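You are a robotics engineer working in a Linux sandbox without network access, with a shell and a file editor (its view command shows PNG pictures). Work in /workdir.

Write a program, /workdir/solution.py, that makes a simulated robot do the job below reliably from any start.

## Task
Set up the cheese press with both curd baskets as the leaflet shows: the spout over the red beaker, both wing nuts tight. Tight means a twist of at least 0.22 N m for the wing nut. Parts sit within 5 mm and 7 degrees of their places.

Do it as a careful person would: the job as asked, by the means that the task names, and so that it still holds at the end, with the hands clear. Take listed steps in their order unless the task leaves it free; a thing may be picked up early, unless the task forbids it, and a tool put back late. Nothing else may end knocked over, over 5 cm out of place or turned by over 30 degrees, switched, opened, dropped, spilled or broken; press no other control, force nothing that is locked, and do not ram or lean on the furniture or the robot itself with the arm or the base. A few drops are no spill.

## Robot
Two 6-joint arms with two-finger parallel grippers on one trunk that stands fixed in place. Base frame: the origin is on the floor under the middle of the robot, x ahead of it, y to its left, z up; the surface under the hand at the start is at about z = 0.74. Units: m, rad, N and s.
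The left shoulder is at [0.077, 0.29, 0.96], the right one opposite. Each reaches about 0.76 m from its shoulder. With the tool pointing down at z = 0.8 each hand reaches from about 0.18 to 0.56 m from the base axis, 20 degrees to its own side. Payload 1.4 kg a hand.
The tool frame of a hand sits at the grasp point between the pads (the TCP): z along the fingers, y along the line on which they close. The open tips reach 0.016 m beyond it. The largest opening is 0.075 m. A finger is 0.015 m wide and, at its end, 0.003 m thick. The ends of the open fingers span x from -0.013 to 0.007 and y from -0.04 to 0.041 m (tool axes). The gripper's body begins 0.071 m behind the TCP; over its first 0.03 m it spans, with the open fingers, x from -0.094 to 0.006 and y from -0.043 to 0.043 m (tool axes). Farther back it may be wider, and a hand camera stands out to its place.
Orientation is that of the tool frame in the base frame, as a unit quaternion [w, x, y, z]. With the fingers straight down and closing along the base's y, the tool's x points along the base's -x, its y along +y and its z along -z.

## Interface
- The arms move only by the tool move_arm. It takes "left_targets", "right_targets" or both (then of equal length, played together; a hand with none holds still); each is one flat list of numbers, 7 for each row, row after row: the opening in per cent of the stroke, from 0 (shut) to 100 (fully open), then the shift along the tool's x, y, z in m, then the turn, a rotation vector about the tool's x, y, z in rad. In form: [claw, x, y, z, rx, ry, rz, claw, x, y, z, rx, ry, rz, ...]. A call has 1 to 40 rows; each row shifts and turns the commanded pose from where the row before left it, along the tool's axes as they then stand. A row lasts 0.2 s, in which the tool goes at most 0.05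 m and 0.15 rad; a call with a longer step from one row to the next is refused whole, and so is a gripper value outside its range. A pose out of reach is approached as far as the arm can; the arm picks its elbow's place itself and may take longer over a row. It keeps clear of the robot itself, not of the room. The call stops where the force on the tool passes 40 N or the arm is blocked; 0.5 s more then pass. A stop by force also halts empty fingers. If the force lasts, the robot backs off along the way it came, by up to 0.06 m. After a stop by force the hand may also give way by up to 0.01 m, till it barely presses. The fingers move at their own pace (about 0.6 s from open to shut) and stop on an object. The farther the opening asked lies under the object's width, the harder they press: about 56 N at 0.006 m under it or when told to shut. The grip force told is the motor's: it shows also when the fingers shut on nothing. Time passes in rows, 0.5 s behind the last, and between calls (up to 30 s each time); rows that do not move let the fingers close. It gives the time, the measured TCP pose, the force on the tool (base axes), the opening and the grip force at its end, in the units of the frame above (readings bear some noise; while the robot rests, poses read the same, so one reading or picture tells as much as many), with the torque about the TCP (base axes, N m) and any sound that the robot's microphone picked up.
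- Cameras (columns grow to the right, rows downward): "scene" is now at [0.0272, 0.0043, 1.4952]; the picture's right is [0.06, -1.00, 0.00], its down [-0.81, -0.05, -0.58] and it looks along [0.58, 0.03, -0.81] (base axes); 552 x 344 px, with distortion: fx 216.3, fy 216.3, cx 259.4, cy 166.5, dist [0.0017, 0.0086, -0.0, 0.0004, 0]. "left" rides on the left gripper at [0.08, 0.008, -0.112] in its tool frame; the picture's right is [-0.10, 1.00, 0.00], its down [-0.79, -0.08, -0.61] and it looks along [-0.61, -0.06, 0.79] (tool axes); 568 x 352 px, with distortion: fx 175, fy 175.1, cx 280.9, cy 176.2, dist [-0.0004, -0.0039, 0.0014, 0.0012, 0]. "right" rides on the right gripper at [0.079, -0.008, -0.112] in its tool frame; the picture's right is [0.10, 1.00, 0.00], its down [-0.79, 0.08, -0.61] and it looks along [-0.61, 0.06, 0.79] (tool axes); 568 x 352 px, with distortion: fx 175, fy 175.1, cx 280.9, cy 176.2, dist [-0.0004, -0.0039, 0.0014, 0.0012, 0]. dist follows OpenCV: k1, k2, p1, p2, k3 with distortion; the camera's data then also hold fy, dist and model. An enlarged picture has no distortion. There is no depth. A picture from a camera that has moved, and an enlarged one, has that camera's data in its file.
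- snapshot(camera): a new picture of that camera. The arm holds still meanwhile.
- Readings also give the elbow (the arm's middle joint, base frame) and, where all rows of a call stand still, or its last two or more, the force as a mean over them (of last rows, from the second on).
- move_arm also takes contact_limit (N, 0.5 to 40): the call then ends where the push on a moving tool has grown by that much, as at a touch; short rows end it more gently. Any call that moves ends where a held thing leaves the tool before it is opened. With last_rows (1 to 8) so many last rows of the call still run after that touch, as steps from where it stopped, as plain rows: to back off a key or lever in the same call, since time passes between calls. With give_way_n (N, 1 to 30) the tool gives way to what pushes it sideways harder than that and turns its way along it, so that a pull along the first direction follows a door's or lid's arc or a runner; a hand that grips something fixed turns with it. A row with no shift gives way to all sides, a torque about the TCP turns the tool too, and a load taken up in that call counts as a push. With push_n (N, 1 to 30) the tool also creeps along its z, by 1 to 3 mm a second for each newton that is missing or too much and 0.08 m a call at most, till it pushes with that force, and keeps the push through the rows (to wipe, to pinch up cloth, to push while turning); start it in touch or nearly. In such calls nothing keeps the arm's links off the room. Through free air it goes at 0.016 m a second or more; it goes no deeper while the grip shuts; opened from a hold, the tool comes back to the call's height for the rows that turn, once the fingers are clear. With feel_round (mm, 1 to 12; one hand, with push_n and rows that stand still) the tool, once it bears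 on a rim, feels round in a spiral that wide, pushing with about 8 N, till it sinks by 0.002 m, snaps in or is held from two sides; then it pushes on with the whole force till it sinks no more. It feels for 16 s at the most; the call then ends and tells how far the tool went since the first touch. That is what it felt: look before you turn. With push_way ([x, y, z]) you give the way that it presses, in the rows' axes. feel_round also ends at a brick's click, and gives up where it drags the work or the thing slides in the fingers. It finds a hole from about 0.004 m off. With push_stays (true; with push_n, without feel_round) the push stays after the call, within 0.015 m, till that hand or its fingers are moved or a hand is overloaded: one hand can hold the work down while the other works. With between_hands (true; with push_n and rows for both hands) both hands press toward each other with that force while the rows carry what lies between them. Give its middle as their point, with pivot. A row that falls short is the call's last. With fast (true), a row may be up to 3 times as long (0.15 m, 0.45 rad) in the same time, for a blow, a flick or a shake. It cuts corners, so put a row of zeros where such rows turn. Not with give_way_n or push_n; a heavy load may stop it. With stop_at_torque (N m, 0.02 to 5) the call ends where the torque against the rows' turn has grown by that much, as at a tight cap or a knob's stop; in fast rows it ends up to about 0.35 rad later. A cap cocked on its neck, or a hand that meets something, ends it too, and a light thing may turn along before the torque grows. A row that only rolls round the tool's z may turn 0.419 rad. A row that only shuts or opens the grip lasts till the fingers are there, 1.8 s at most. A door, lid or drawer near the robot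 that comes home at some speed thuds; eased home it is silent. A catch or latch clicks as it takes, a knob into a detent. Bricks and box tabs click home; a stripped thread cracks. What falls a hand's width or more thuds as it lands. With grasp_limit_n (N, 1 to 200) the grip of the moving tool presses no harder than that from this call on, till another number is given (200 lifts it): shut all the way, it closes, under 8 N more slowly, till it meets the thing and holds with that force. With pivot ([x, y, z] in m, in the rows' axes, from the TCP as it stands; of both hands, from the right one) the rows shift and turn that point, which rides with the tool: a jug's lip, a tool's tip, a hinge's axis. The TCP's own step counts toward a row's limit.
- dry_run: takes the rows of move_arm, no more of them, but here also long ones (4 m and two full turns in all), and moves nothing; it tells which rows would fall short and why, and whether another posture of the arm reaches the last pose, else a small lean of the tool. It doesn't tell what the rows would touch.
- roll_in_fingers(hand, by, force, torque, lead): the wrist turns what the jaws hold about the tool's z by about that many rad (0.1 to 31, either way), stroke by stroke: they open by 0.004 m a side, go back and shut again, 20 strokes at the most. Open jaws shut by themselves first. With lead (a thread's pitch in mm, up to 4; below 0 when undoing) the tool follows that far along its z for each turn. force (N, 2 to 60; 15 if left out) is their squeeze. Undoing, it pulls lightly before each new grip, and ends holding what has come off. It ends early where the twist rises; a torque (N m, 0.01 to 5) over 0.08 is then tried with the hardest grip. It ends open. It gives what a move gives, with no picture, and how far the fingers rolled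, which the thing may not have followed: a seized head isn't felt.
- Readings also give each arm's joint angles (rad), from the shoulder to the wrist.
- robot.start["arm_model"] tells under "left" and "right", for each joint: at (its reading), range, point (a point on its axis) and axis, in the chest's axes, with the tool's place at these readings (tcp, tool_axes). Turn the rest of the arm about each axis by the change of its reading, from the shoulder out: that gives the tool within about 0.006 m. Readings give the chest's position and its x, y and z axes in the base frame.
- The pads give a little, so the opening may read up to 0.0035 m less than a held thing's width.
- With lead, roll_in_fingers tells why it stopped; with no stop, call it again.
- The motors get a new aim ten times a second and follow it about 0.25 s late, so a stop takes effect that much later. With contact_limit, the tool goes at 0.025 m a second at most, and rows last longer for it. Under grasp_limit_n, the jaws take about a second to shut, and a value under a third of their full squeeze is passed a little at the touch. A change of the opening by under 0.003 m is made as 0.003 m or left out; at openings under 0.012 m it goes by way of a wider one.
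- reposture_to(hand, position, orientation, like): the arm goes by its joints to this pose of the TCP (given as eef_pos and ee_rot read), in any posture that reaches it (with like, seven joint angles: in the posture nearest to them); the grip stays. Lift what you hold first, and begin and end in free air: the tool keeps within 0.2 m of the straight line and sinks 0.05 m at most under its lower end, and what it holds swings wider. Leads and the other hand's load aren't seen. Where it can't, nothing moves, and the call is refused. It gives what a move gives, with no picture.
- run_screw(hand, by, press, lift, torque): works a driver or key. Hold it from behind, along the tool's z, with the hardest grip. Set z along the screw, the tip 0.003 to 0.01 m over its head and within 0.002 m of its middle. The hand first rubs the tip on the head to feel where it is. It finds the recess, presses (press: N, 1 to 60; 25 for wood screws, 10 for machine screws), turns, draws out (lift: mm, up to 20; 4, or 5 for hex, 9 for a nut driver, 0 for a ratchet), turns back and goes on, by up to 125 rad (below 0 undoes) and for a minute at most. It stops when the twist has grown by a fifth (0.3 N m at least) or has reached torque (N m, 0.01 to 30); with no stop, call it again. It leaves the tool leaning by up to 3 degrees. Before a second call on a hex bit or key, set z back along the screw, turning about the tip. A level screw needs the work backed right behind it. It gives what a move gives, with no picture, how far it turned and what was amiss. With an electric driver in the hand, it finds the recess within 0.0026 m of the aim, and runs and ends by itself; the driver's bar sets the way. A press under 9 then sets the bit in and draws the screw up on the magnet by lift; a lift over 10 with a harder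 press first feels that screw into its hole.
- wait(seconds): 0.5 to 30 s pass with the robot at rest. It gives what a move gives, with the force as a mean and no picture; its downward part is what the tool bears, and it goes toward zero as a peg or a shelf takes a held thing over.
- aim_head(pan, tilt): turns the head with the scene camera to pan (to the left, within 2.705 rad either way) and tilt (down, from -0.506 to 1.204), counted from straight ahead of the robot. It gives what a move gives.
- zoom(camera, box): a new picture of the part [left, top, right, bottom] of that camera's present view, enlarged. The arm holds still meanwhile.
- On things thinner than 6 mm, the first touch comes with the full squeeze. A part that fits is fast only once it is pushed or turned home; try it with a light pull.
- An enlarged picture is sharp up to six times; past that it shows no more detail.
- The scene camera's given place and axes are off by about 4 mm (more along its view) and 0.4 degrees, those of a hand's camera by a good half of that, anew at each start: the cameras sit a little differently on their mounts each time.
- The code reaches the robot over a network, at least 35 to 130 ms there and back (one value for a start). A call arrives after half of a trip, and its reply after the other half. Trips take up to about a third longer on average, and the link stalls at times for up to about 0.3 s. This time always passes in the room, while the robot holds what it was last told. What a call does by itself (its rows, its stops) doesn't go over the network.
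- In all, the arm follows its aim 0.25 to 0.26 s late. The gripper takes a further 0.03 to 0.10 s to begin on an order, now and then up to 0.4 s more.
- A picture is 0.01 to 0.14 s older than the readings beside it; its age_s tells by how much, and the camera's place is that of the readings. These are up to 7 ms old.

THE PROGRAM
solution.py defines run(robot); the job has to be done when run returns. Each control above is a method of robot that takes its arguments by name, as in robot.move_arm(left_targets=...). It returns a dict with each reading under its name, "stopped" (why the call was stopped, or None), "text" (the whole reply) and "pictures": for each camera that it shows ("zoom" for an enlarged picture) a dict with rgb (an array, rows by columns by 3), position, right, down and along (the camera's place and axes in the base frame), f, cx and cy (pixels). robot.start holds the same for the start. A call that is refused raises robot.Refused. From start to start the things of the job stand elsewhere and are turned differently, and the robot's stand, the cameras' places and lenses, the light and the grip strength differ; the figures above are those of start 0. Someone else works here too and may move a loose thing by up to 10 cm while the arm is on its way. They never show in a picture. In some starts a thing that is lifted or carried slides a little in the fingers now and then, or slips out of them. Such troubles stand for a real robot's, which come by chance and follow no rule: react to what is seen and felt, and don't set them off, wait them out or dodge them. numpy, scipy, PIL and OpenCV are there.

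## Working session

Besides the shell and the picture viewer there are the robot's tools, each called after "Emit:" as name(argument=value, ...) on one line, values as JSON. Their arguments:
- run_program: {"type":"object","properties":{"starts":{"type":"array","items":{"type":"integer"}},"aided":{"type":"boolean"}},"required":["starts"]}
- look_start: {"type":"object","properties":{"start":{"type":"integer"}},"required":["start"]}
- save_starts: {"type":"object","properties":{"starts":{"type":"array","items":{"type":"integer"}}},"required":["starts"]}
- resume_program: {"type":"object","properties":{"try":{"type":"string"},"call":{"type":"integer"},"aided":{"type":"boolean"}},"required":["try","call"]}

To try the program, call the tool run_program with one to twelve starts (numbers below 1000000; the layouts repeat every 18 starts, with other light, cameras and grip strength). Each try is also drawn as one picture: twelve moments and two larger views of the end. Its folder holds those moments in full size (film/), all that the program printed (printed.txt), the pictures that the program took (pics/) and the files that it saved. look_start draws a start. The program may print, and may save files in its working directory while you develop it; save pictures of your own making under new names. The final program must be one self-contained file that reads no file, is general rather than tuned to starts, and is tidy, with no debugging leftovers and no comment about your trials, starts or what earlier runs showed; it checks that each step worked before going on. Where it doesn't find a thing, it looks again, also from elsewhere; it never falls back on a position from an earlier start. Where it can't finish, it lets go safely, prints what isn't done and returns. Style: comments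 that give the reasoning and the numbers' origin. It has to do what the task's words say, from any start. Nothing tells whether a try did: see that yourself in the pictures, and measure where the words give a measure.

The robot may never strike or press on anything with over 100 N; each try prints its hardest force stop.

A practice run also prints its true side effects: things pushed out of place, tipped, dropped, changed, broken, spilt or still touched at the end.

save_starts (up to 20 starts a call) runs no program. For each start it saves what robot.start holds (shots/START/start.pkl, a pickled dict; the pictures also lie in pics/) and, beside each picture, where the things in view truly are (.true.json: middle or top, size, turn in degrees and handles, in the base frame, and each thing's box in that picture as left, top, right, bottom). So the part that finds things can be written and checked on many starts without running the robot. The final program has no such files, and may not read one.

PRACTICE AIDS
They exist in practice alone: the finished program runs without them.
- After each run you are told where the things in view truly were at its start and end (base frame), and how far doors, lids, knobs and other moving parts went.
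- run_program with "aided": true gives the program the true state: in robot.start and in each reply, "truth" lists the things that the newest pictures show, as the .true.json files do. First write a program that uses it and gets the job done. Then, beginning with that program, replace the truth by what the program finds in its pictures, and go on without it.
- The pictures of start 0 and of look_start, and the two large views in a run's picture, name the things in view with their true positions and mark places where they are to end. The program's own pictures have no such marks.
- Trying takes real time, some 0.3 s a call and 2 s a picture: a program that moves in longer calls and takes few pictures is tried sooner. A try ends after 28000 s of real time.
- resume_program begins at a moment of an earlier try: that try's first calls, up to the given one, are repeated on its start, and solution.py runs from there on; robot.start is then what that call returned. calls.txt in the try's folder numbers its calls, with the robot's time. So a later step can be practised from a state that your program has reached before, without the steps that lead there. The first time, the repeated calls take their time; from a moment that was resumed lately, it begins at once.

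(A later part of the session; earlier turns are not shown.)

Emit:
run_program(starts=[10,28,46,64,82,100,118,136,154,172], aided=true)

```text
start 10: the program ran to its end; ended at 379 s after 345 calls; force stops 0; side effects: none; picture: runs/060_start10/film.png
truly, at the start (base frame, m): press base middle [0.331, 0.072, 0.851], turned -88.0 degrees; whey beaker middle [0.506, 0.132, 0.756], turned -121.0 degrees; spouted tray middle [0.229, -0.134, 0.749], turned -105.0 degrees; drip plate middle [0.536, -0.047, 0.752], turned -83.0 degrees; curd basket middle [0.253, 0.281, 0.766], turned 4.0 degrees; wooden follower middle [0.288, 0.457, 0.756], turned -136.0 degrees; curd basket middle [0.471, 0.31, 0.766], turned 65.0 degrees; wooden follower middle [0.526, 0.464, 0.756], turned 173.0 degrees; press bar middle [0.404, -0.439, 0.749], turned 138.0 degrees; steel washer middle [0.452, -0.165, 0.757], turned -84.0 degrees; steel washer middle [0.498, -0.16, 0.757], turned -84.0 degrees; wing nut middle [0.18, 0.112, 0.748], turned 65.0 degrees; wing nut middle [0.431, -0.292, 0.748], turned 162.0 degrees; parts board middle [0.427, -0.168, 0.748], turned -84.0 degrees; leaflet middle [0.725, 0.17, 0.873], turned -86.0 degrees
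truly, at the end (base frame, m): press base middle [0.331, 0.072, 0.851], turned -88.0 degrees; whey beaker middle [0.272, 0.071, 0.779], turned 168.0 degrees; spouted tray middle [0.229, -0.134, 0.749], turned -105.0 degrees; drip plate middle [0.536, -0.047, 0.752], turned -83.0 degrees; curd basket middle [0.253, 0.281, 0.766], turned 4.0 degrees; wooden follower middle [0.288, 0.457, 0.756], turned -136.0 degrees; curd basket middle [0.471, 0.31, 0.766], turned 65.0 degrees; wooden follower middle [0.526, 0.464, 0.756], turned 173.0 degrees; press bar middle [0.404, -0.439, 0.749], turned 138.0 degrees; steel washer middle [0.452, -0.165, 0.757], turned -84.0 degrees; steel washer middle [0.498, -0.16, 0.757], turned -84.0 degrees; wing nut middle [0.359, 0.335, 0.748], turned 151.0 degrees; wing nut middle [0.431, -0.292, 0.748], turned 162.0 degrees
Trouble: injected.
Trouble: injected.

start 28: the program ran to its end; ended at 545 s after 477 calls; force stops 0; side effects: none; picture: runs/060_start28/film.png
truly, at the start (base frame, m): press base middle [0.331, 0.072, 0.851], turned -88.0 degrees; whey beaker middle [0.506, 0.132, 0.756], turned -121.0 degrees; spouted tray middle [0.229, -0.134, 0.749], turned -105.0 degrees; drip plate middle [0.536, -0.047, 0.752], turned -83.0 degrees; curd basket middle [0.253, 0.281, 0.766], turned 4.0 degrees; wooden follower middle [0.288, 0.457, 0.756], turned -136.0 degrees; curd basket middle [0.47, 0.31, 0.766], turned 65.0 degrees; wooden follower middle [0.526, 0.464, 0.756], turned 173.0 degrees; press bar middle [0.404, -0.439, 0.749], turned 138.0 degrees; steel washer middle [0.452, -0.165, 0.757], turned -84.0 degrees; steel washer middle [0.498, -0.16, 0.757], turned -84.0 degrees; wing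 nut middle [0.18, 0.112, 0.748], turned 65.0 degrees; wing nut middle [0.431, -0.292, 0.748], turned 162.0 degrees; parts board middle [0.427, -0.167, 0.748], turned -84.0 degrees; leaflet middle [0.725, 0.171, 0.873], turned -86.0 degrees
truly, at the end (base frame, m): press base middle [0.331, 0.072, 0.851], turned -88.0 degrees; whey beaker middle [0.506, 0.132, 0.756], turned -121.0 degrees; spouted tray middle [0.229, -0.134, 0.749], turned -105.0 degrees; drip plate middle [0.536, -0.047, 0.752], turned -83.0 degrees; curd basket middle [0.253, 0.281, 0.766], turned 4.0 degrees; wooden follower middle [0.288, 0.457, 0.756], turned -136.0 degrees; curd basket middle [0.47, 0.31, 0.766], turned 65.0 degrees; wooden follower middle [0.526, 0.464, 0.756], turned 173.0 degrees; press bar middle [0.404, -0.439, 0.749], turned 138.0 degrees; steel washer middle [0.452, -0.165, 0.757], turned -84.0 degrees; steel washer middle [0.498, -0.16, 0.757], turned -84.0 degrees; wing nut middle [0.346, 0.377, 0.747], turned -178.0 degrees; wing nut middle [0.431, -0.292, 0.748], turned 162.0 degrees
Trouble: a tray is not found.

start 46: the program ran to its end; ended at 436 s after 404 calls; force stops 0; side effects: none; picture: runs/060_start46/film.png
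truly, at the start (base frame, m): press base middle [0.331, 0.072, 0.851], turned -88.0 degrees; whey beaker middle [0.506, 0.132, 0.756], turned -121.0 degrees; spouted tray middle [0.229, -0.134, 0.749], turned -105.0 degrees; drip plate middle [0.536, -0.047, 0.752], turned -83.0 degrees; curd basket middle [0.253, 0.281, 0.766], turned 4.0 degrees; wooden follower middle [0.288, 0.457, 0.756], turned -136.0 degrees; curd basket middle [0.47, 0.31, 0.766], turned 65.0 degrees; wooden follower middle [0.526, 0.464, 0.756], turned 173.0 degrees; press bar middle [0.404, -0.439, 0.749], turned 138.0 degrees; steel washer middle [0.452, -0.165, 0.757], turned -84.0 degrees; steel washer middle [0.498, -0.16, 0.757], turned -84.0 degrees; wing nut middle [0.18, 0.112, 0.748], turned 65.0 degrees; wing nut middle [0.431, -0.292, 0.748], turned 162.0 degrees; parts board middle [0.427, -0.167, 0.748], turned -84.0 degrees
truly, at the end (base frame, m): press base middle [0.331, 0.072, 0.851], turned -88.0 degrees; whey beaker middle [0.272, 0.07, 0.779], turned -127.0 degrees; spouted tray middle [0.229, -0.134, 0.749], turned -105.0 degrees; drip plate middle [0.536, -0.047, 0.752], turned -83.0 degrees; curd basket middle [0.253, 0.281, 0.766], turned 4.0 degrees; wooden follower middle [0.288, 0.457, 0.756], turned -136.0 degrees; curd basket middle [0.47, 0.31, 0.766], turned 65.0 degrees; wooden follower middle [0.526, 0.464, 0.756], turned 173.0 degrees; press bar middle [0.404, -0.439, 0.749], turned 138.0 degrees; steel washer middle [0.452, -0.165, 0.757], turned -84.0 degrees; steel washer middle [0.498, -0.16, 0.757], turned -84.0 degrees; wing nut middle [0.393, 0.425, 0.748], turned 131.0 degrees; wing nut middle [0.431, -0.292, 0.748], turned 162.0 degrees
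Trouble: injected.
Trouble: injected.

start 64: the program ran to its end; ended at 220 s after 202 calls; force stops 0; side effects: none; picture: runs/060_start64/film.png
truly, at the start (base frame, m): press base middle [0.331, 0.072, 0.851], turned -88.0 degrees; whey beaker middle [0.506, 0.132, 0.756], turned -121.0 degrees; spouted tray middle [0.229, -0.134, 0.749], turned -105.0 degrees; drip plate middle [0.536, -0.047, 0.752], turned -83.0 degrees; curd basket middle [0.253, 0.281, 0.766], turned 4.0 degrees; wooden follower middle [0.288, 0.457, 0.756], turned -136.0 degrees; curd basket middle [0.47, 0.31, 0.766], turned 65.0 degrees; wooden follower middle [0.526, 0.464, 0.756], turned 173.0 degrees; press bar middle [0.404, -0.439, 0.749], turned 138.0 degrees; steel washer middle [0.452, -0.165, 0.757], turned -84.0 degrees; steel washer middle [0.498, -0.16, 0.757], turned -84.0 degrees; wing nut middle [0.18, 0.112, 0.748], turned 65.0 degrees; wing nut middle [0.431, -0.292, 0.748], turned 162.0 degrees; parts board middle [0.427, -0.167, 0.748], turned -84.0 degrees; leaflet middle [0.725, 0.171, 0.873], turned -86.0 degrees
truly, at the end (base frame, m): press base middle [0.331, 0.072, 0.851], turned -88.0 degrees; whey beaker middle [0.506, 0.132, 0.756], turned -121.0 degrees; spouted tray middle [0.229, -0.134, 0.749], turned -105.0 degrees; drip plate middle [0.536, -0.047, 0.752], turned -83.0 degrees; curd basket middle [0.253, 0.281, 0.766], turned 4.0 degrees; wooden follower middle [0.288, 0.457, 0.756], turned -136.0 degrees; curd basket middle [0.47, 0.31, 0.766], turned 65.0 degrees; wooden follower middle [0.526, 0.464, 0.756], turned 173.0 degrees; press bar middle [0.404, -0.439, 0.749], turned 138.0 degrees; steel washer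 middle [0.452, -0.165, 0.757], turned -84.0 degrees; steel washer middle [0.498, -0.16, 0.757], turned -84.0 degrees; wing nut middle [0.425, 0.442, 0.747], turned 29.0 degrees; wing nut middle [0.431, -0.292, 0.748], turned 162.0 degrees
Trouble: the left arm was stopped in row 1 (left hand): the held thing left the tool; the commanded pose is now the measured one.

start 82: the program ran to its end; ended at 357 s after 346 calls; force stops 0; side effects: none; picture: runs/060_start82/film.png
truly, at the start (base frame, m): press base middle [0.331, 0.072, 0.851], turned -88.0 degrees; whey beaker middle [0.506, 0.132, 0.756], turned -121.0 degrees; spouted tray middle [0.229, -0.134, 0.749], turned -105.0 degrees; drip plate middle [0.536, -0.047, 0.752], turned -83.0 degrees; curd basket middle [0.253, 0.281, 0.766], turned 4.0 degrees; wooden follower middle [0.288, 0.457, 0.756], turned -136.0 degrees; curd basket middle [0.47, 0.31, 0.766], turned 65.0 degrees; wooden follower middle [0.526, 0.464, 0.756], turned 173.0 degrees; press bar middle [0.404, -0.439, 0.749], turned 138.0 degrees; steel washer middle [0.452, -0.165, 0.757], turned -84.0 degrees; steel washer middle [0.498, -0.16, 0.757], turned -84.0 degrees; wing nut middle [0.18, 0.112, 0.748], turned 65.0 degrees; wing nut middle [0.431, -0.292, 0.748], turned 162.0 degrees; parts board middle [0.427, -0.167, 0.748], turned -84.0 degrees
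truly, at the end (base frame, m): press base middle [0.331, 0.072, 0.851], turned -88.0 degrees; whey beaker middle [0.273, 0.07, 0.779], turned -161.0 degrees; spouted tray middle [0.229, -0.134, 0.749], turned -105.0 degrees; drip plate middle [0.536, -0.047, 0.752], turned -83.0 degrees; curd basket middle [0.253, 0.281, 0.766], turned 4.0 degrees; wooden follower middle [0.288, 0.457, 0.756], turned -136.0 degrees; curd basket middle [0.47, 0.31, 0.766], turned 65.0 degrees; wooden follower middle [0.526, 0.464, 0.756], turned 173.0 degrees; press bar middle [0.404, -0.439, 0.749], turned 138.0 degrees; steel washer middle [0.452, -0.165, 0.757], turned -84.0 degrees; steel washer middle [0.498, -0.16, 0.757], turned -84.0 degrees; wing nut middle [0.156, 0.082, 0.748], turned 150.0 degrees; wing nut middle [0.431, -0.292, 0.748], turned 162.0 degrees
Trouble: injected.
Trouble: injected.

start 100: the program ran to its end; ended at 372 s after 299 calls; force stops 0; side effects: none; picture: runs/060_start100/film.png
truly, at the start (base frame, m): press base middle [0.331, 0.072, 0.851], turned -88.0 degrees; whey beaker middle [0.506, 0.132, 0.756], turned -121.0 degrees; spouted tray middle [0.229, -0.134, 0.749], turned -105.0 degrees; drip plate middle [0.536, -0.047, 0.752], turned -83.0 degrees; curd basket middle [0.253, 0.281, 0.766], turned 4.0 degrees; wooden follower middle [0.288, 0.457, 0.756], turned -136.0 degrees; curd basket middle [0.47, 0.31, 0.766], turned 65.0 degrees; wooden follower middle [0.526, 0.464, 0.756], turned 173.0 degrees; press bar middle [0.404, -0.439, 0.749], turned 138.0 degrees; steel washer middle [0.452, -0.165, 0.757], turned -84.0 degrees; steel washer middle [0.498, -0.16, 0.757], turned -84.0 degrees; wing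 nut middle [0.18, 0.112, 0.748], turned 65.0 degrees; wing nut middle [0.431, -0.292, 0.748], turned 162.0 degrees; parts board middle [0.427, -0.167, 0.748], turned -84.0 degrees
truly, at the end (base frame, m): press base middle [0.331, 0.072, 0.851], turned -88.0 degrees; whey beaker middle [0.506, 0.132, 0.756], turned -121.0 degrees; spouted tray middle [0.229, -0.134, 0.749], turned -105.0 degrees; drip plate middle [0.536, -0.047, 0.752], turned -83.0 degrees; curd basket middle [0.253, 0.281, 0.766], turned 4.0 degrees; wooden follower middle [0.288, 0.457, 0.756], turned -136.0 degrees; curd basket middle [0.47, 0.31, 0.766], turned 65.0 degrees; wooden follower middle [0.526, 0.464, 0.756], turned 173.0 degrees; press bar middle [0.404, -0.439, 0.749], turned 138.0 degrees; steel washer middle [0.452, -0.165, 0.757], turned -84.0 degrees; steel washer middle [0.498, -0.16, 0.757], turned -84.0 degrees; wing nut middle [0.136, 0.13, 0.751], turned 105.0 degrees; wing nut middle [0.431, -0.292, 0.748], turned 162.0 degrees
Trouble: the fingers missed the wing nut.

start 118: the program ran to its end; ended at 383 s after 370 calls; force stops 0; side effects: none; picture: runs/060_start118/film.png
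truly, at the start (base frame, m): press base middle [0.331, 0.072, 0.851], turned -88.0 degrees; whey beaker middle [0.506, 0.132, 0.756], turned -121.0 degrees; spouted tray middle [0.229, -0.134, 0.749], turned -105.0 degrees; drip plate middle [0.536, -0.047, 0.752], turned -83.0 degrees; curd basket middle [0.253, 0.281, 0.766], turned 4.0 degrees; wooden follower middle [0.288, 0.457, 0.756], turned -136.0 degrees; curd basket middle [0.471, 0.31, 0.766], turned 65.0 degrees; wooden follower middle [0.526, 0.464, 0.756], turned 173.0 degrees; press bar middle [0.404, -0.439, 0.749], turned 138.0 degrees; steel washer middle [0.452, -0.165, 0.757], turned -84.0 degrees; steel washer middle [0.498, -0.16, 0.757], turned -84.0 degrees; wing nut middle [0.18, 0.112, 0.748], turned 65.0 degrees; wing nut middle [0.431, -0.292, 0.748], turned 162.0 degrees; parts board middle [0.427, -0.168, 0.748], turned -84.0 degrees; leaflet middle [0.725, 0.17, 0.873], turned -86.0 degrees
truly, at the end (base frame, m): press base middle [0.331, 0.072, 0.851], turned -88.0 degrees; whey beaker middle [0.273, 0.069, 0.779], turned 172.0 degrees; spouted tray middle [0.229, -0.134, 0.749], turned -105.0 degrees; drip plate middle [0.536, -0.047, 0.752], turned -83.0 degrees; curd basket middle [0.253, 0.281, 0.766], turned 4.0 degrees; wooden follower middle [0.288, 0.457, 0.756], turned -136.0 degrees; curd basket middle [0.471, 0.31, 0.766], turned 65.0 degrees; wooden follower middle [0.526, 0.464, 0.756], turned 173.0 degrees; press bar middle [0.404, -0.439, 0.749], turned 138.0 degrees; steel washer middle [0.452, -0.165, 0.757], turned -84.0 degrees; steel washer middle [0.498, -0.16, 0.757], turned -84.0 degrees; wing nut middle [0.414, 0.453, 0.747], turned 171.0 degrees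; wing nut middle [0.431, -0.292, 0.748], turned 162.0 degrees
Trouble: injected.
Trouble: injected.

start 136: the program ran to its end; ended at 234 s after 220 calls; force stops 0; side effects: none; picture: runs/060_start136/film.png
truly, at the start (base frame, m): press base middle [0.331, 0.072, 0.851], turned -88.0 degrees; whey beaker middle [0.506, 0.132, 0.756], turned -121.0 degrees; spouted tray middle [0.229, -0.134, 0.749], turned -105.0 degrees; drip plate middle [0.536, -0.047, 0.752], turned -83.0 degrees; curd basket middle [0.253, 0.281, 0.766], turned 4.0 degrees; wooden follower middle [0.288, 0.457, 0.756], turned -136.0 degrees; curd basket middle [0.47, 0.31, 0.766], turned 65.0 degrees; wooden follower middle [0.526, 0.464, 0.756], turned 173.0 degrees; press bar middle [0.404, -0.439, 0.749], turned 138.0 degrees; steel washer middle [0.452, -0.165, 0.757], turned -84.0 degrees; steel washer middle [0.498, -0.16, 0.757], turned -84.0 degrees; wing nut middle [0.18, 0.112, 0.748], turned 65.0 degrees; wing nut middle [0.431, -0.292, 0.748], turned 162.0 degrees; parts board middle [0.427, -0.167, 0.748], turned -84.0 degrees
truly, at the end (base frame, m): press base middle [0.331, 0.072, 0.851], turned -88.0 degrees; whey beaker middle [0.506, 0.132, 0.756], turned -121.0 degrees; spouted tray middle [0.229, -0.134, 0.749], turned -105.0 degrees; drip plate middle [0.536, -0.047, 0.752], turned -83.0 degrees; curd basket middle [0.253, 0.281, 0.766], turned 4.0 degrees; wooden follower middle [0.288, 0.457, 0.756], turned -136.0 degrees; curd basket middle [0.47, 0.31, 0.766], turned 65.0 degrees; wooden follower middle [0.526, 0.464, 0.756], turned 173.0 degrees; press bar middle [0.404, -0.439, 0.749], turned 138.0 degrees; steel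 washer middle [0.452, -0.165, 0.757], turned -84.0 degrees; steel washer middle [0.498, -0.16, 0.757], turned -84.0 degrees; wing nut middle [0.246, 0.128, 0.774], turned 17.0 degrees; wing nut middle [0.431, -0.292, 0.748], turned 162.0 degrees

start 154: the program ran to its end; ended at 488 s after 435 calls; force stops 0; side effects: none; picture: runs/060_start154/film.png
truly, at the start (base frame, m): press base middle [0.331, 0.072, 0.851], turned -88.0 degrees; whey beaker middle [0.506, 0.132, 0.756], turned -121.0 degrees; spouted tray middle [0.229, -0.134, 0.749], turned -105.0 degrees; drip plate middle [0.536, -0.047, 0.752], turned -83.0 degrees; curd basket middle [0.253, 0.281, 0.766], turned 4.0 degrees; wooden follower middle [0.288, 0.457, 0.756], turned -136.0 degrees; curd basket middle [0.471, 0.31, 0.766], turned 65.0 degrees; wooden follower middle [0.526, 0.464, 0.756], turned 173.0 degrees; press bar middle [0.404, -0.439, 0.749], turned 138.0 degrees; steel washer middle [0.452, -0.165, 0.757], turned -84.0 degrees; steel washer middle [0.498, -0.16, 0.757], turned -84.0 degrees; wing nut middle [0.18, 0.112, 0.748], turned 65.0 degrees; wing nut middle [0.431, -0.292, 0.748], turned 162.0 degrees; parts board middle [0.427, -0.168, 0.748], turned -84.0 degrees; leaflet middle [0.725, 0.17, 0.873], turned -86.0 degrees
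truly, at the end (base frame, m): press base middle [0.331, 0.072, 0.851], turned -88.0 degrees; whey beaker middle [0.272, 0.07, 0.779], turned 168.0 degrees; spouted tray middle [0.229, -0.134, 0.749], turned -105.0 degrees; drip plate middle [0.536, -0.047, 0.752], turned -83.0 degrees; curd basket middle [0.253, 0.281, 0.766], turned 4.0 degrees; wooden follower middle [0.288, 0.457, 0.756], turned -136.0 degrees; curd basket middle [0.471, 0.31, 0.766], turned 65.0 degrees; wooden follower middle [0.526, 0.464, 0.756], turned 173.0 degrees; press bar middle [0.404, -0.439, 0.749], turned 138.0 degrees; steel washer middle [0.452, -0.165, 0.757], turned -84.0 degrees; steel washer middle [0.498, -0.16, 0.757], turned -84.0 degrees; wing nut middle [0.431, 0.415, 0.747], turned 114.0 degrees; wing nut middle [0.431, -0.292, 0.748], turned 162.0 degrees
Trouble: injected.
Trouble: injected.

start 172: the program ran to its end; ended at 244 s after 184 calls; force stops 0; side effects: none; picture: runs/060_start172/film.png
truly, at the start (base frame, m): press base middle [0.331, 0.072, 0.851], turned -88.0 degrees; whey beaker middle [0.506, 0.132, 0.756], turned -121.0 degrees; spouted tray middle [0.229, -0.134, 0.749], turned -105.0 degrees; drip plate middle [0.536, -0.047, 0.752], turned -83.0 degrees; curd basket middle [0.253, 0.281, 0.766], turned 4.0 degrees; wooden follower middle [0.288, 0.457, 0.756], turned -136.0 degrees; curd basket middle [0.471, 0.31, 0.766], turned 65.0 degrees; wooden follower middle [0.526, 0.464, 0.756], turned 173.0 degrees; press bar middle [0.404, -0.439, 0.749], turned 138.0 degrees; steel washer middle [0.452, -0.165, 0.757], turned -84.0 degrees; steel washer middle [0.498, -0.16, 0.757], turned -84.0 degrees;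 wing nut middle [0.18, 0.112, 0.748], turned 65.0 degrees; wing nut middle [0.431, -0.292, 0.748], turned 162.0 degrees; parts board middle [0.427, -0.168, 0.748], turned -84.0 degrees; leaflet middle [0.725, 0.17, 0.873], turned -86.0 degrees
truly, at the end (base frame, m): press base middle [0.331, 0.072, 0.851], turned -88.0 degrees; whey beaker middle [0.506, 0.132, 0.756], turned -121.0 degrees; spouted tray middle [0.229, -0.134, 0.749], turned -105.0 degrees; drip plate middle [0.536, -0.047, 0.752], turned -83.0 degrees; curd basket middle [0.253, 0.281, 0.766], turned 4.0 degrees; wooden follower middle [0.288, 0.457, 0.756], turned -136.0 degrees; curd basket middle [0.471, 0.31, 0.766], turned 65.0 degrees; wooden follower middle [0.526, 0.464, 0.756], turned 173.0 degrees; press bar middle [0.404, -0.439, 0.749], turned 138.0 degrees; steel washer middle [0.452, -0.165, 0.757], turned -84.0 degrees; steel washer middle [0.498, -0.16, 0.757], turned -84.0 degrees; wing nut middle [0.372, 0.229, 0.748], turned 17.0 degrees; wing nut middle [0.431, -0.292, 0.748], turned 162.0 degrees
```

```bash
cd /workdir; for s in 10 28 46 64 82 100 118 136 154 172; do echo "== $s"; grep -E "FORCED|FAILED|NOT FEAS|>> move wing|moved wing|TROUBLE|PRESS|BEAKER|INJECT|>> peek|grip .* 0.0 ->|find .* wing nut \[0.1" runs/060_start$s/log.txt | cut -c1-165 | head -14; done
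```

```text
== 10
[  83   102s  141] >> peek tray
[ 117   133s  195] >> peek wing nut
[ 125   151s  210] find right wing nut [0.167 0.113 0.749] tilt 91 | est-true [-2.1 -3.5  0.5] true [0.18, 0.112, 0.748] tilt 90 yaw 65.0
[ 129   158s  221] >> move wing nut [0.168 0.114 0.749] left pinch 12 cost 11.1 lean -10 tilt 90 roll 1 to AWAY
[ 150   189s  246] grip left 0.0 -> 12.2 33.1N
[ 189   223s  306] == moved wing nut off seat  | est-true [-1.8 -4.5  0.3] true [0.359, 0.335, 0.748] tilt 90 yaw 151.0
[ 203   242s  324] grip left 0.0 -> 3.7 14.9N
[ 230   266s  367] INJECT False
[ 230   266s  367] !! TROUBLE injected @ let_go:27 < set_down:476 < move:386
[ 291   320s  445] grip left 0.0 -> 3.9 18.2N
[ 323   349s  492] INJECT True
[ 323   349s  492] !! TROUBLE injected @ let_go:27 < set_down:476 < move:386
[ 343   370s  518] BEAKER True
== 28
[  86   108s  153] >> peek tray
[ 225   255s  386] !! TROUBLE a tray is not found @ peek:166
[ 243   268s  411] >> peek tray
[ 290   297s  469] >> peek wing nut
[ 296   319s  480] find left wing nut [0.167 0.116 0.749] tilt 91 | est-true [-2.9 -0.7  0.5] true [0.18, 0.112, 0.748] tilt 90 yaw 65.0
[ 340   389s  547] FORCED 1 caution 0.6
[ 340   389s  547] >> move wing nut [0.167 0.115 0.749] left pinch 11 cost 10.2 lean -16 tilt 91 roll 3 to AWAY
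[ 354   413s  566] grip left 0.0 -> 42.0 31.8N
[ 358   419s  576] !! TROUBLE the left arm was stopped in row 8 (left hand): the held thing left the tool; the commanded pose is now the measured one @ send:235 < se
[ 358   419s  576] FAILED the left arm was stopped in row 8 (left hand): the held thing left the tool; the commanded pose is now the measured one
[ 388   448s  610] >> peek wing nut
[ 394   461s  624] find left wing nut [0.191 0.116 0.753] tilt 118 | est-true [-1.2 -4.5  0.3] true [0.184, 0.114, 0.747] tilt 118 yaw 130.0
[ 421   476s  655] >> peek wing nut
[ 427   491s  667] find left wing nut [0.189 0.117 0.753] tilt 118 | est-true [-3.  -3.4  0.4] true [0.184, 0.114, 0.747] tilt 118 yaw 130.0
== 46
[ 106   130s  192] >> peek tray
[ 155   164s  278] >> peek wing nut
[ 161   191s  293] find right wing nut [0.165 0.13  0.749] tilt 90 | est-true [-4.4 13.4  0.5] true [0.18, 0.112, 0.748] tilt 90 yaw 65.0
[ 165   210s  307] FORCED 2 caution 1
[ 165   210s  307] >> move wing nut [0.167 0.127 0.749] left pinch 12 cost 12.6 lean -9 tilt 89 roll -0 to AWAY
[ 178   224s  321] grip left 0.0 -> 12.0 34.5N
[ 210   253s  376] == moved wing nut off seat  | est-true [-0.7 11.6  0.5] true [0.393, 0.425, 0.748] tilt 90 yaw 131.0
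[ 230   277s  400] grip left 0.0 -> 4.3 18.5N
[ 264   304s  449] INJECT False
[ 264   304s  449] !! TROUBLE injected @ let_go:27 < set_down:476 < move:386
[ 345   369s  536] grip left 0.0 -> 4.7 10.8N
[ 380   397s  584] INJECT True
[ 380   397s  584] !! TROUBLE injected @ let_go:27 < set_down:476 < move:386
[ 401   423s  615] BEAKER True
== 64
[  91   105s  139] >> peek tray
[ 123   126s  185] >> peek wing nut
[ 140   154s  214] find right wing nut [0.168 0.125 0.748] tilt 90 | est-true [-2.   7.6  0.5] true [0.18, 0.112, 0.748] tilt 90 yaw 65.0
[ 144   160s  225] >> move wing nut [0.169 0.124 0.751] left pinch 11 cost 10.5 lean -15 tilt 90 roll -0 to AWAY
[ 165   191s  251] grip left 0.0 -> 42.6 33.5N
[ 173   206s  275] !! TROUBLE the left arm was stopped in row 1 (left hand): the held thing left the tool; the commanded pose is now the measured one @ send:235 < se
[ 202   214s  315] PRESS True [70.5 18.  -0.1] [ 0.  -0.  -4.9]
== 82
[  75    96s  142] >> peek tray
[ 119   136s  204] >> peek wing nut
[ 125   151s  221] find left wing nut [0.169 0.129 0.748] tilt 89 | est-true [-0.8 12.2  0.5] true [0.18, 0.112, 0.748] tilt 90 yaw 65.0
[ 127   158s  225] FORCED 1 caution 0.6
[ 127   158s  225] >> move wing nut [0.167 0.131 0.75 ] left pinch 11 cost 9.9 lean -15 tilt 90 roll -3 to AWAY
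[ 142   172s  236] grip left 0.0 -> 0.0 43.9N
[ 142   172s  236] !! TROUBLE the fingers missed the wing nut @ pick_up:414 < move:384
[ 142   172s  236] FAILED the fingers missed the wing nut
[ 168   182s  261] >> peek wing nut
[ 174   196s  275] find left wing nut [0.149 0.081 0.749] tilt 91 | est-true [-1.5  9.3  0.4] true [0.156, 0.082, 0.748] tilt 90 yaw 150.0
[ 198   224s  306] grip left 0.0 -> 3.9 18.2N
[ 224   246s  350] INJECT False
[ 224   246s  350] !! TROUBLE injected @ let_go:27 < set_down:476 < move:386
[ 294   307s  447] grip left 0.0 -> 4.5 18.6N
== 100
[  83   104s  137] >> peek tray
[ 117   129s  183] >> peek wing nut
[ 126   149s  203] find left wing nut [0.17  0.107 0.748] tilt 90 | est-true [  0.2 -10.1   0.5] true [0.18, 0.112, 0.748] tilt 90 yaw 65.0
[ 130   157s  209] FORCED 2 caution 0.3
[ 130   157s  209] >> move wing nut [0.17  0.109 0.747] right pinch 12 cost 13.7 lean -4 tilt 89 roll -3 to AWAY
[ 145   183s  227] !! TROUBLE the fingers met something on their way round the wing nut @ pick_up:411 < move:384
[ 145   183s  227] FAILED the fingers met something on their way round the wing nut
[ 172   200s  258] >> peek wing nut
[ 187   224s  285] find right wing nut [0.168 0.115 0.748] tilt 91 | est-true [-2.3 -4.2  0.3] true [0.181, 0.114, 0.748] tilt 90 yaw 66.0
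[ 191   231s  296] >> move wing nut [0.168 0.117 0.751] left pinch 11 cost 10.8 lean -15 tilt 90 roll -16 to AWAY
[ 220   270s  335] grip left 0.0 -> 0.8 0.0N
[ 220   270s  335] !! TROUBLE the fingers missed the wing nut @ pick_up:414 < move:384
[ 246   280s  363] >> peek wing nut
[ 291   339s  436] find left wing nut [0.133 0.124 0.74 ] tilt 0 | est-true [-2.5 -6.   0.8] true [0.136, 0.13, 0.751] tilt 0 yaw 105.0
== 118
[  89   104s  132] >> peek tray
[ 129   135s  188] >> peek wing nut
[ 169   180s  236] find right wing nut [0.166 0.115 0.749] tilt 91 | est-true [-3.4 -2.4  0.4] true [0.18, 0.112, 0.748] tilt 90 yaw 65.0
[ 176   187s  246] >> move wing nut [0.169 0.114 0.75 ] left pinch 11 cost 11.1 lean -16 tilt 91 roll 0 to AWAY
[ 192   215s  271] grip left 0.0 -> 42.6 32.3N
[ 224   244s  324] == moved wing nut off seat  | est-true [-1.6 -3.5  0.2] true [0.414, 0.453, 0.747] tilt 118 yaw 171.0
[ 239   262s  341] grip left 0.0 -> 3.8 15.0N
[ 262   280s  377] INJECT False
[ 262   280s  377] !! TROUBLE injected @ let_go:27 < set_down:476 < move:386
[ 321   332s  447] grip left 0.0 -> 4.4 18.2N
[ 348   353s  480] INJECT True
[ 348   353s  480] !! TROUBLE injected @ let_go:27 < set_down:476 < move:386
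[ 368   375s  507] BEAKER True
== 136
[  88   106s  149] >> peek tray
[ 131   138s  210] >> peek wing nut
[ 139   158s  228] find right wing nut [0.167 0.128 0.749] tilt 91 | est-true [-2.9 11.   0.6] true [0.18, 0.112, 0.748] tilt 90 yaw 65.0
[ 143   164s  233] FORCED 1 caution 0.6
[ 143   164s  233] >> move wing nut [0.167 0.129 0.749] left pinch 11 cost 12.6 lean -15 tilt 90 roll 1 to AWAY
[ 160   191s  252] grip left 0.0 -> 42.5 32.7N
[ 164   198s  264] !! TROUBLE the left arm was stopped in row 14 (left hand): the held thing left the tool; the commanded pose is now the measured one @ send:235 < s
[ 164   198s  264] FAILED the left arm was stopped in row 14 (left hand): the held thing left the tool; the commanded pose is now the measured one
[ 220   224s  329] PRESS True [-0.3  0.   0.1] [ 0.3  0.1 -0.1]
== 154
[  79   103s  146] >> peek tray
[ 211   240s  352] >> peek wing nut
[ 217   257s  368] find right wing nut [0.167 0.132 0.749] tilt 91 | est-true [-3.  15.5  0.5] true [0.18, 0.112, 0.748] tilt 90 yaw 65.0
[ 219   263s  372] NOT FEASIBLE
[ 219   263s  376] >> move wing nut [0.167 0.133 0.748] left pinch 4R cost 19.5 lean -20 tilt 94 roll 2 to AWAY
[ 237   293s  404] grip left 0.0 -> 15.8 22.5N
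[ 267   322s  459] == moved wing nut off seat  | est-true [ 0.3 14.3  0.2] true [0.431, 0.415, 0.747] tilt 118 yaw 114.0
[ 285   344s  476] grip left 0.0 -> 3.4 20.9N
[ 320   374s  526] INJECT False
[ 320   374s  526] !! TROUBLE injected @ let_go:27 < set_down:476 < move:386
[ 381   431s  605] grip left 0.0 -> 3.7 13.8N
[ 413   459s  654] INJECT True
[ 413   459s  654] !! TROUBLE injected @ let_go:27 < set_down:476 < move:386
[ 433   480s  682] BEAKER True
== 172
[  83   114s  182] >> peek tray
[ 128   149s  261] >> peek wing nut
[ 134   179s  279] find right wing nut [0.168 0.105 0.749] tilt 91 | est-true [ -1.9 -12.1   0.5] true [0.18, 0.112, 0.748] tilt 90 yaw 65.0
[ 136   184s  287] >> move wing nut [0.169 0.105 0.749] left pinch 12 cost 13.7 lean -12 tilt 92 roll 1 to AWAY
[ 151   210s  312] grip left 0.0 -> 12.3 35.2N
[ 181   241s  365] == moved wing nut off seat  | est-true [ -0.7 -14.8   0.8] true [0.372, 0.229, 0.748] tilt 90 yaw 17.0
[ 184   241s  374] PRESS True [-0.1  0.   0.1] [ 0.3  0.  -0. ]
```

```bash
cd /workdir && for s in 64 136 172 28 100; do echo "== $s"; grep -B7 "PRESS [TF]" runs/060_start$s/log.txt | cut -c1-175; done; grep -A14 "TROUBLE the fingers met" runs/060_start100/log.txt | cut -c1-150 | head -5;  grep -B8 "TROUBLE the fingers met" runs/060_start100/log.txt | cut -c1-170
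```

```text
== 64
[ 202   214s  311]   fit scene press n=349 sc=0.75 d=[-19.9 -19.6   0.1] [ -0.   -0.3 -20. ] chi=3.3 sig=[12.6 12.   0.5]
[ 202   214s  311]   fit scene press n=367 sc=0.74 d=[-19.9 -49.8   0.1] [-0.  -0.2  4.9] chi=4.7 sig=[12.6 12.   0.5]
[ 202   214s  311]   fit scene press n=335 sc=0.76 d=[-19.9 -49.5   0. ] [  0.   -0.3 -20. ] chi=4.7 sig=[12.6 12.   0.5]
[ 202   214s  312]   fit scene press n=335 sc=0.76 d=[-49.9  40.4   0.1] [ 0.1 -0.2  5. ] chi=5.4 sig=[12.6 12.   0.5]
[ 202   214s  312]   fit scene press n=332 sc=0.51 d=[-47.9  10.6   0. ] [ 0.1 -0.   5.4] chi=4.1 sig=[12.6 12.   0.5]
[ 202   214s  313]   fit scene press n=357 sc=0.75 d=[-49.9 -19.8   0.1] [ 0.  -0.2  4.9] chi=4.7 sig=[12.6 12.   0.5]
[ 202   214s  315] match scene press 147 poses True tilt 0 | est-true [ 20.3 -62.6   2.1] true [0.331, 0.072, 0.851] tilt 0 yaw -88.0
[ 202   214s  315] PRESS True [70.5 18.  -0.1] [ 0.  -0.  -4.9]
== 136
[ 220   224s  325]   fit scene press n=329 sc=0.77 d=[-19.9 -49.5  -0.1] [  0.1  -0.3 -20.1] chi=4.8 sig=[12.6 12.   0.5]
[ 220   224s  326]   fit scene press n=328 sc=0.78 d=[-49.9  10.4  -0. ] [ 0.1 -0.3  4.9] chi=4.5 sig=[12.6 12.   0.5]
[ 220   224s  326]   fit scene press n=353 sc=0.76 d=[-49.9 -19.8   0.1] [ 0.  -0.4  4.9] chi=4.8 sig=[12.6 12.   0.5]
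[ 220   224s  326]   fit scene press n=329 sc=0.76 d=[-49.9 -19.5   0. ] [  0.1  -0.3 -20.1] chi=5.2 sig=[12.6 12.   0.5]
[ 220   224s  326]   fit scene press n=354 sc=0.75 d=[-49.9 -49.8   0.1] [ 0.  -0.4  4.9] chi=6.2 sig=[12.6 12.   0.5]
[ 220   224s  329]   fit scene press n=328 sc=0.78 d=[-49.9  10.4  -0. ] [ 0.1 -0.3  4.9] chi=4.5 sig=[12.6 12.   0.5]
[ 220   224s  329] match scene press 147 poses True tilt 0 | est-true [ 0.5 10.   1.5] true [0.331, 0.072, 0.851] tilt 0 yaw -88.0
[ 220   224s  329] PRESS True [-0.3  0.   0.1] [ 0.3  0.1 -0.1]
== 172
[ 184   241s  371]   fit scene press n=330 sc=0.53 d=[-49.8  39.6  -0.1] [ 0.1 -0.2  7.3] chi=5.3 sig=[12.6 12.   0.6]
[ 184   241s  371]   fit scene press n=329 sc=0.81 d=[-49.9  10.4  -0.1] [ 0.1 -0.3  5. ] chi=4.5 sig=[12.6 12.   0.6]
[ 184   241s  372]   fit scene press n=354 sc=0.80 d=[-50.  -19.8   0.1] [ 0.  -0.3  4.9] chi=4.7 sig=[12.6 12.   0.6]
[ 184   241s  372]   fit scene press n=329 sc=0.65 d=[-49.4 -19.6   0.1] [ -0.   -0.1 -19.2] chi=5.0 sig=[12.6 12.   0.6]
[ 184   241s  372]   fit scene press n=328 sc=0.81 d=[-49.9 -49.6  -0.1] [  0.   -0.4 -20. ] chi=6.2 sig=[12.6 12.   0.6]
[ 184   241s  374]   fit scene press n=348 sc=0.82 d=[-19.9  40.4  -0.1] [ 0.1 -0.3  5. ] chi=3.8 sig=[12.6 12.   0.6]
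[ 184   241s  374] match scene press 147 poses True tilt 0 | est-true [  0.6 -14.3   1.9] true [0.331, 0.072, 0.851] tilt 0 yaw -88.0
[ 184   241s  374] PRESS True [-0.1  0.   0.1] [ 0.3  0.  -0. ]
== 28
[ 477   541s  729]   fit scene press n=348 sc=0.80 d=[-49.8  40.4   0. ] [ 0.1 -0.2  4.9] chi=5.4 sig=[12.6 12.   0.5]
[ 477   541s  729]   fit scene press n=350 sc=0.81 d=[-49.8  10.4   0. ] [ 0.1 -0.2  4.9] chi=4.4 sig=[12.6 12.   0.5]
[ 477   541s  729]   fit scene press n=373 sc=0.79 d=[-49.8 -19.8   0.1] [ 0.  -0.2  4.9] chi=4.7 sig=[12.6 12.   0.5]
[ 477   541s  729]   fit scene press n=351 sc=0.80 d=[-49.9 -19.5   0.2] [ -0.   -0.3 -20. ] chi=5.2 sig=[12.6 12.   0.5]
[ 477   541s  729]   fit scene press n=369 sc=0.78 d=[-49.8 -49.8   0.1] [ 0.  -0.3  4.9] chi=6.1 sig=[12.6 12.   0.5]
[ 477   541s  732]   fit scene press n=350 sc=0.81 d=[-49.8  10.4   0. ] [ 0.1 -0.2  4.9] chi=4.4 sig=[12.6 12.   0.5]
[ 477   541s  732] match scene press 147 poses True tilt 0 | est-true [ 0.1 -2.   1.8] true [0.331, 0.072, 0.851] tilt 0 yaw -88.0
[ 477   541s  732] PRESS True [-0.3  0.1  0.1] [ 0.2  0.  -0. ]
== 100
[ 297   356s  456]   fit scene press n=224 sc=0.55 d=[-47.8  40.4   0. ] [ 0.1 -0.1  6.7] chi=5.1 sig=[12.6 12.   0.5]
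[ 297   356s  456]   fit scene press n=288 sc=0.78 d=[-49.9  10.3   0.1] [ 0.  -0.3  4.9] chi=4.4 sig=[12.6 12.   0.5]
[ 297   356s  456]   fit scene press n=280 sc=0.75 d=[-49.9  10.3   0.1] [ -0.   -0.3 -20.1] chi=5.3 sig=[12.6 12.   0.5]
[ 297   356s  456]   fit scene press n=322 sc=0.76 d=[-49.8 -19.8   0.1] [-0.  -0.3  4.9] chi=4.7 sig=[12.6 12.   0.5]
[ 297   356s  456]   fit scene press n=306 sc=0.75 d=[-49.9 -19.7   0.1] [ -0.   -0.3 -20.1] chi=5.2 sig=[12.6 12.   0.5]
[ 297   356s  459]   fit scene press n=289 sc=0.80 d=[-19.9  10.2   0.1] [-0.  -0.3  4.9] chi=2.1 sig=[12.6 12.   0.5]
[ 297   356s  459] match scene press 147 poses True tilt 0 | est-true [ 0.1 -4.3  1.9] true [0.331, 0.072, 0.851] tilt 0 yaw -88.0
[ 297   356s  459] PRESS True [-0.1  0.   0.1] [ 0.2 -0.  -0.1]
[ 145   183s  227] !! TROUBLE the fingers met something on their way round the wing nut @ pick_up:411 < move:384
[ 145   183s  227] FAILED the fingers met something on their way round the wing nut
[ 145   183s  227] >> recover 
[ 145   183s  227] >> clear_hands 
[ 146   184s  228] grip right 22.0 -> 22.0 0.0N
[ 132   164s  212] restate left moved [-2.3 -0.1 -0.8] [-0.1 -0.3 -0.1] 
[ 134   175s  220] travel right to [0.206 0.12  0.8  ] q [ 1.18  0.92 -0.37 -0.6   0.04 -1.05]
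[ 136   177s  221] settle right miss [-0.1  1.2 -1.9] 0.19 lead [-1.7 -0.5 -0. ] [0.2 0.4 0. ]
[ 137   177s  222]   fit scene wing nut not in view
[ 139   179s  223] settle right miss [-0.2  0.  -1.1] 0.10 lead [-3.1 -0.4 -2.6] [0.3 0.4 0. ]
[ 140   179s  224]   fit scene wing nut not in view
[ 141   180s  224] settle right miss [ 0.5 -0.1 -0.5] 0.15 lead [-3.1 -0.4 -2.6] [0.3 0.4 0. ]
[ 145   183s  227] lower right above 10.6 miss [ -0.3  -1.  -10.6] F [-3.3, -8.5, 4.1]
[ 145   183s  227] !! TROUBLE the fingers met something on their way round the wing nut @ pick_up:411 < move:384
```

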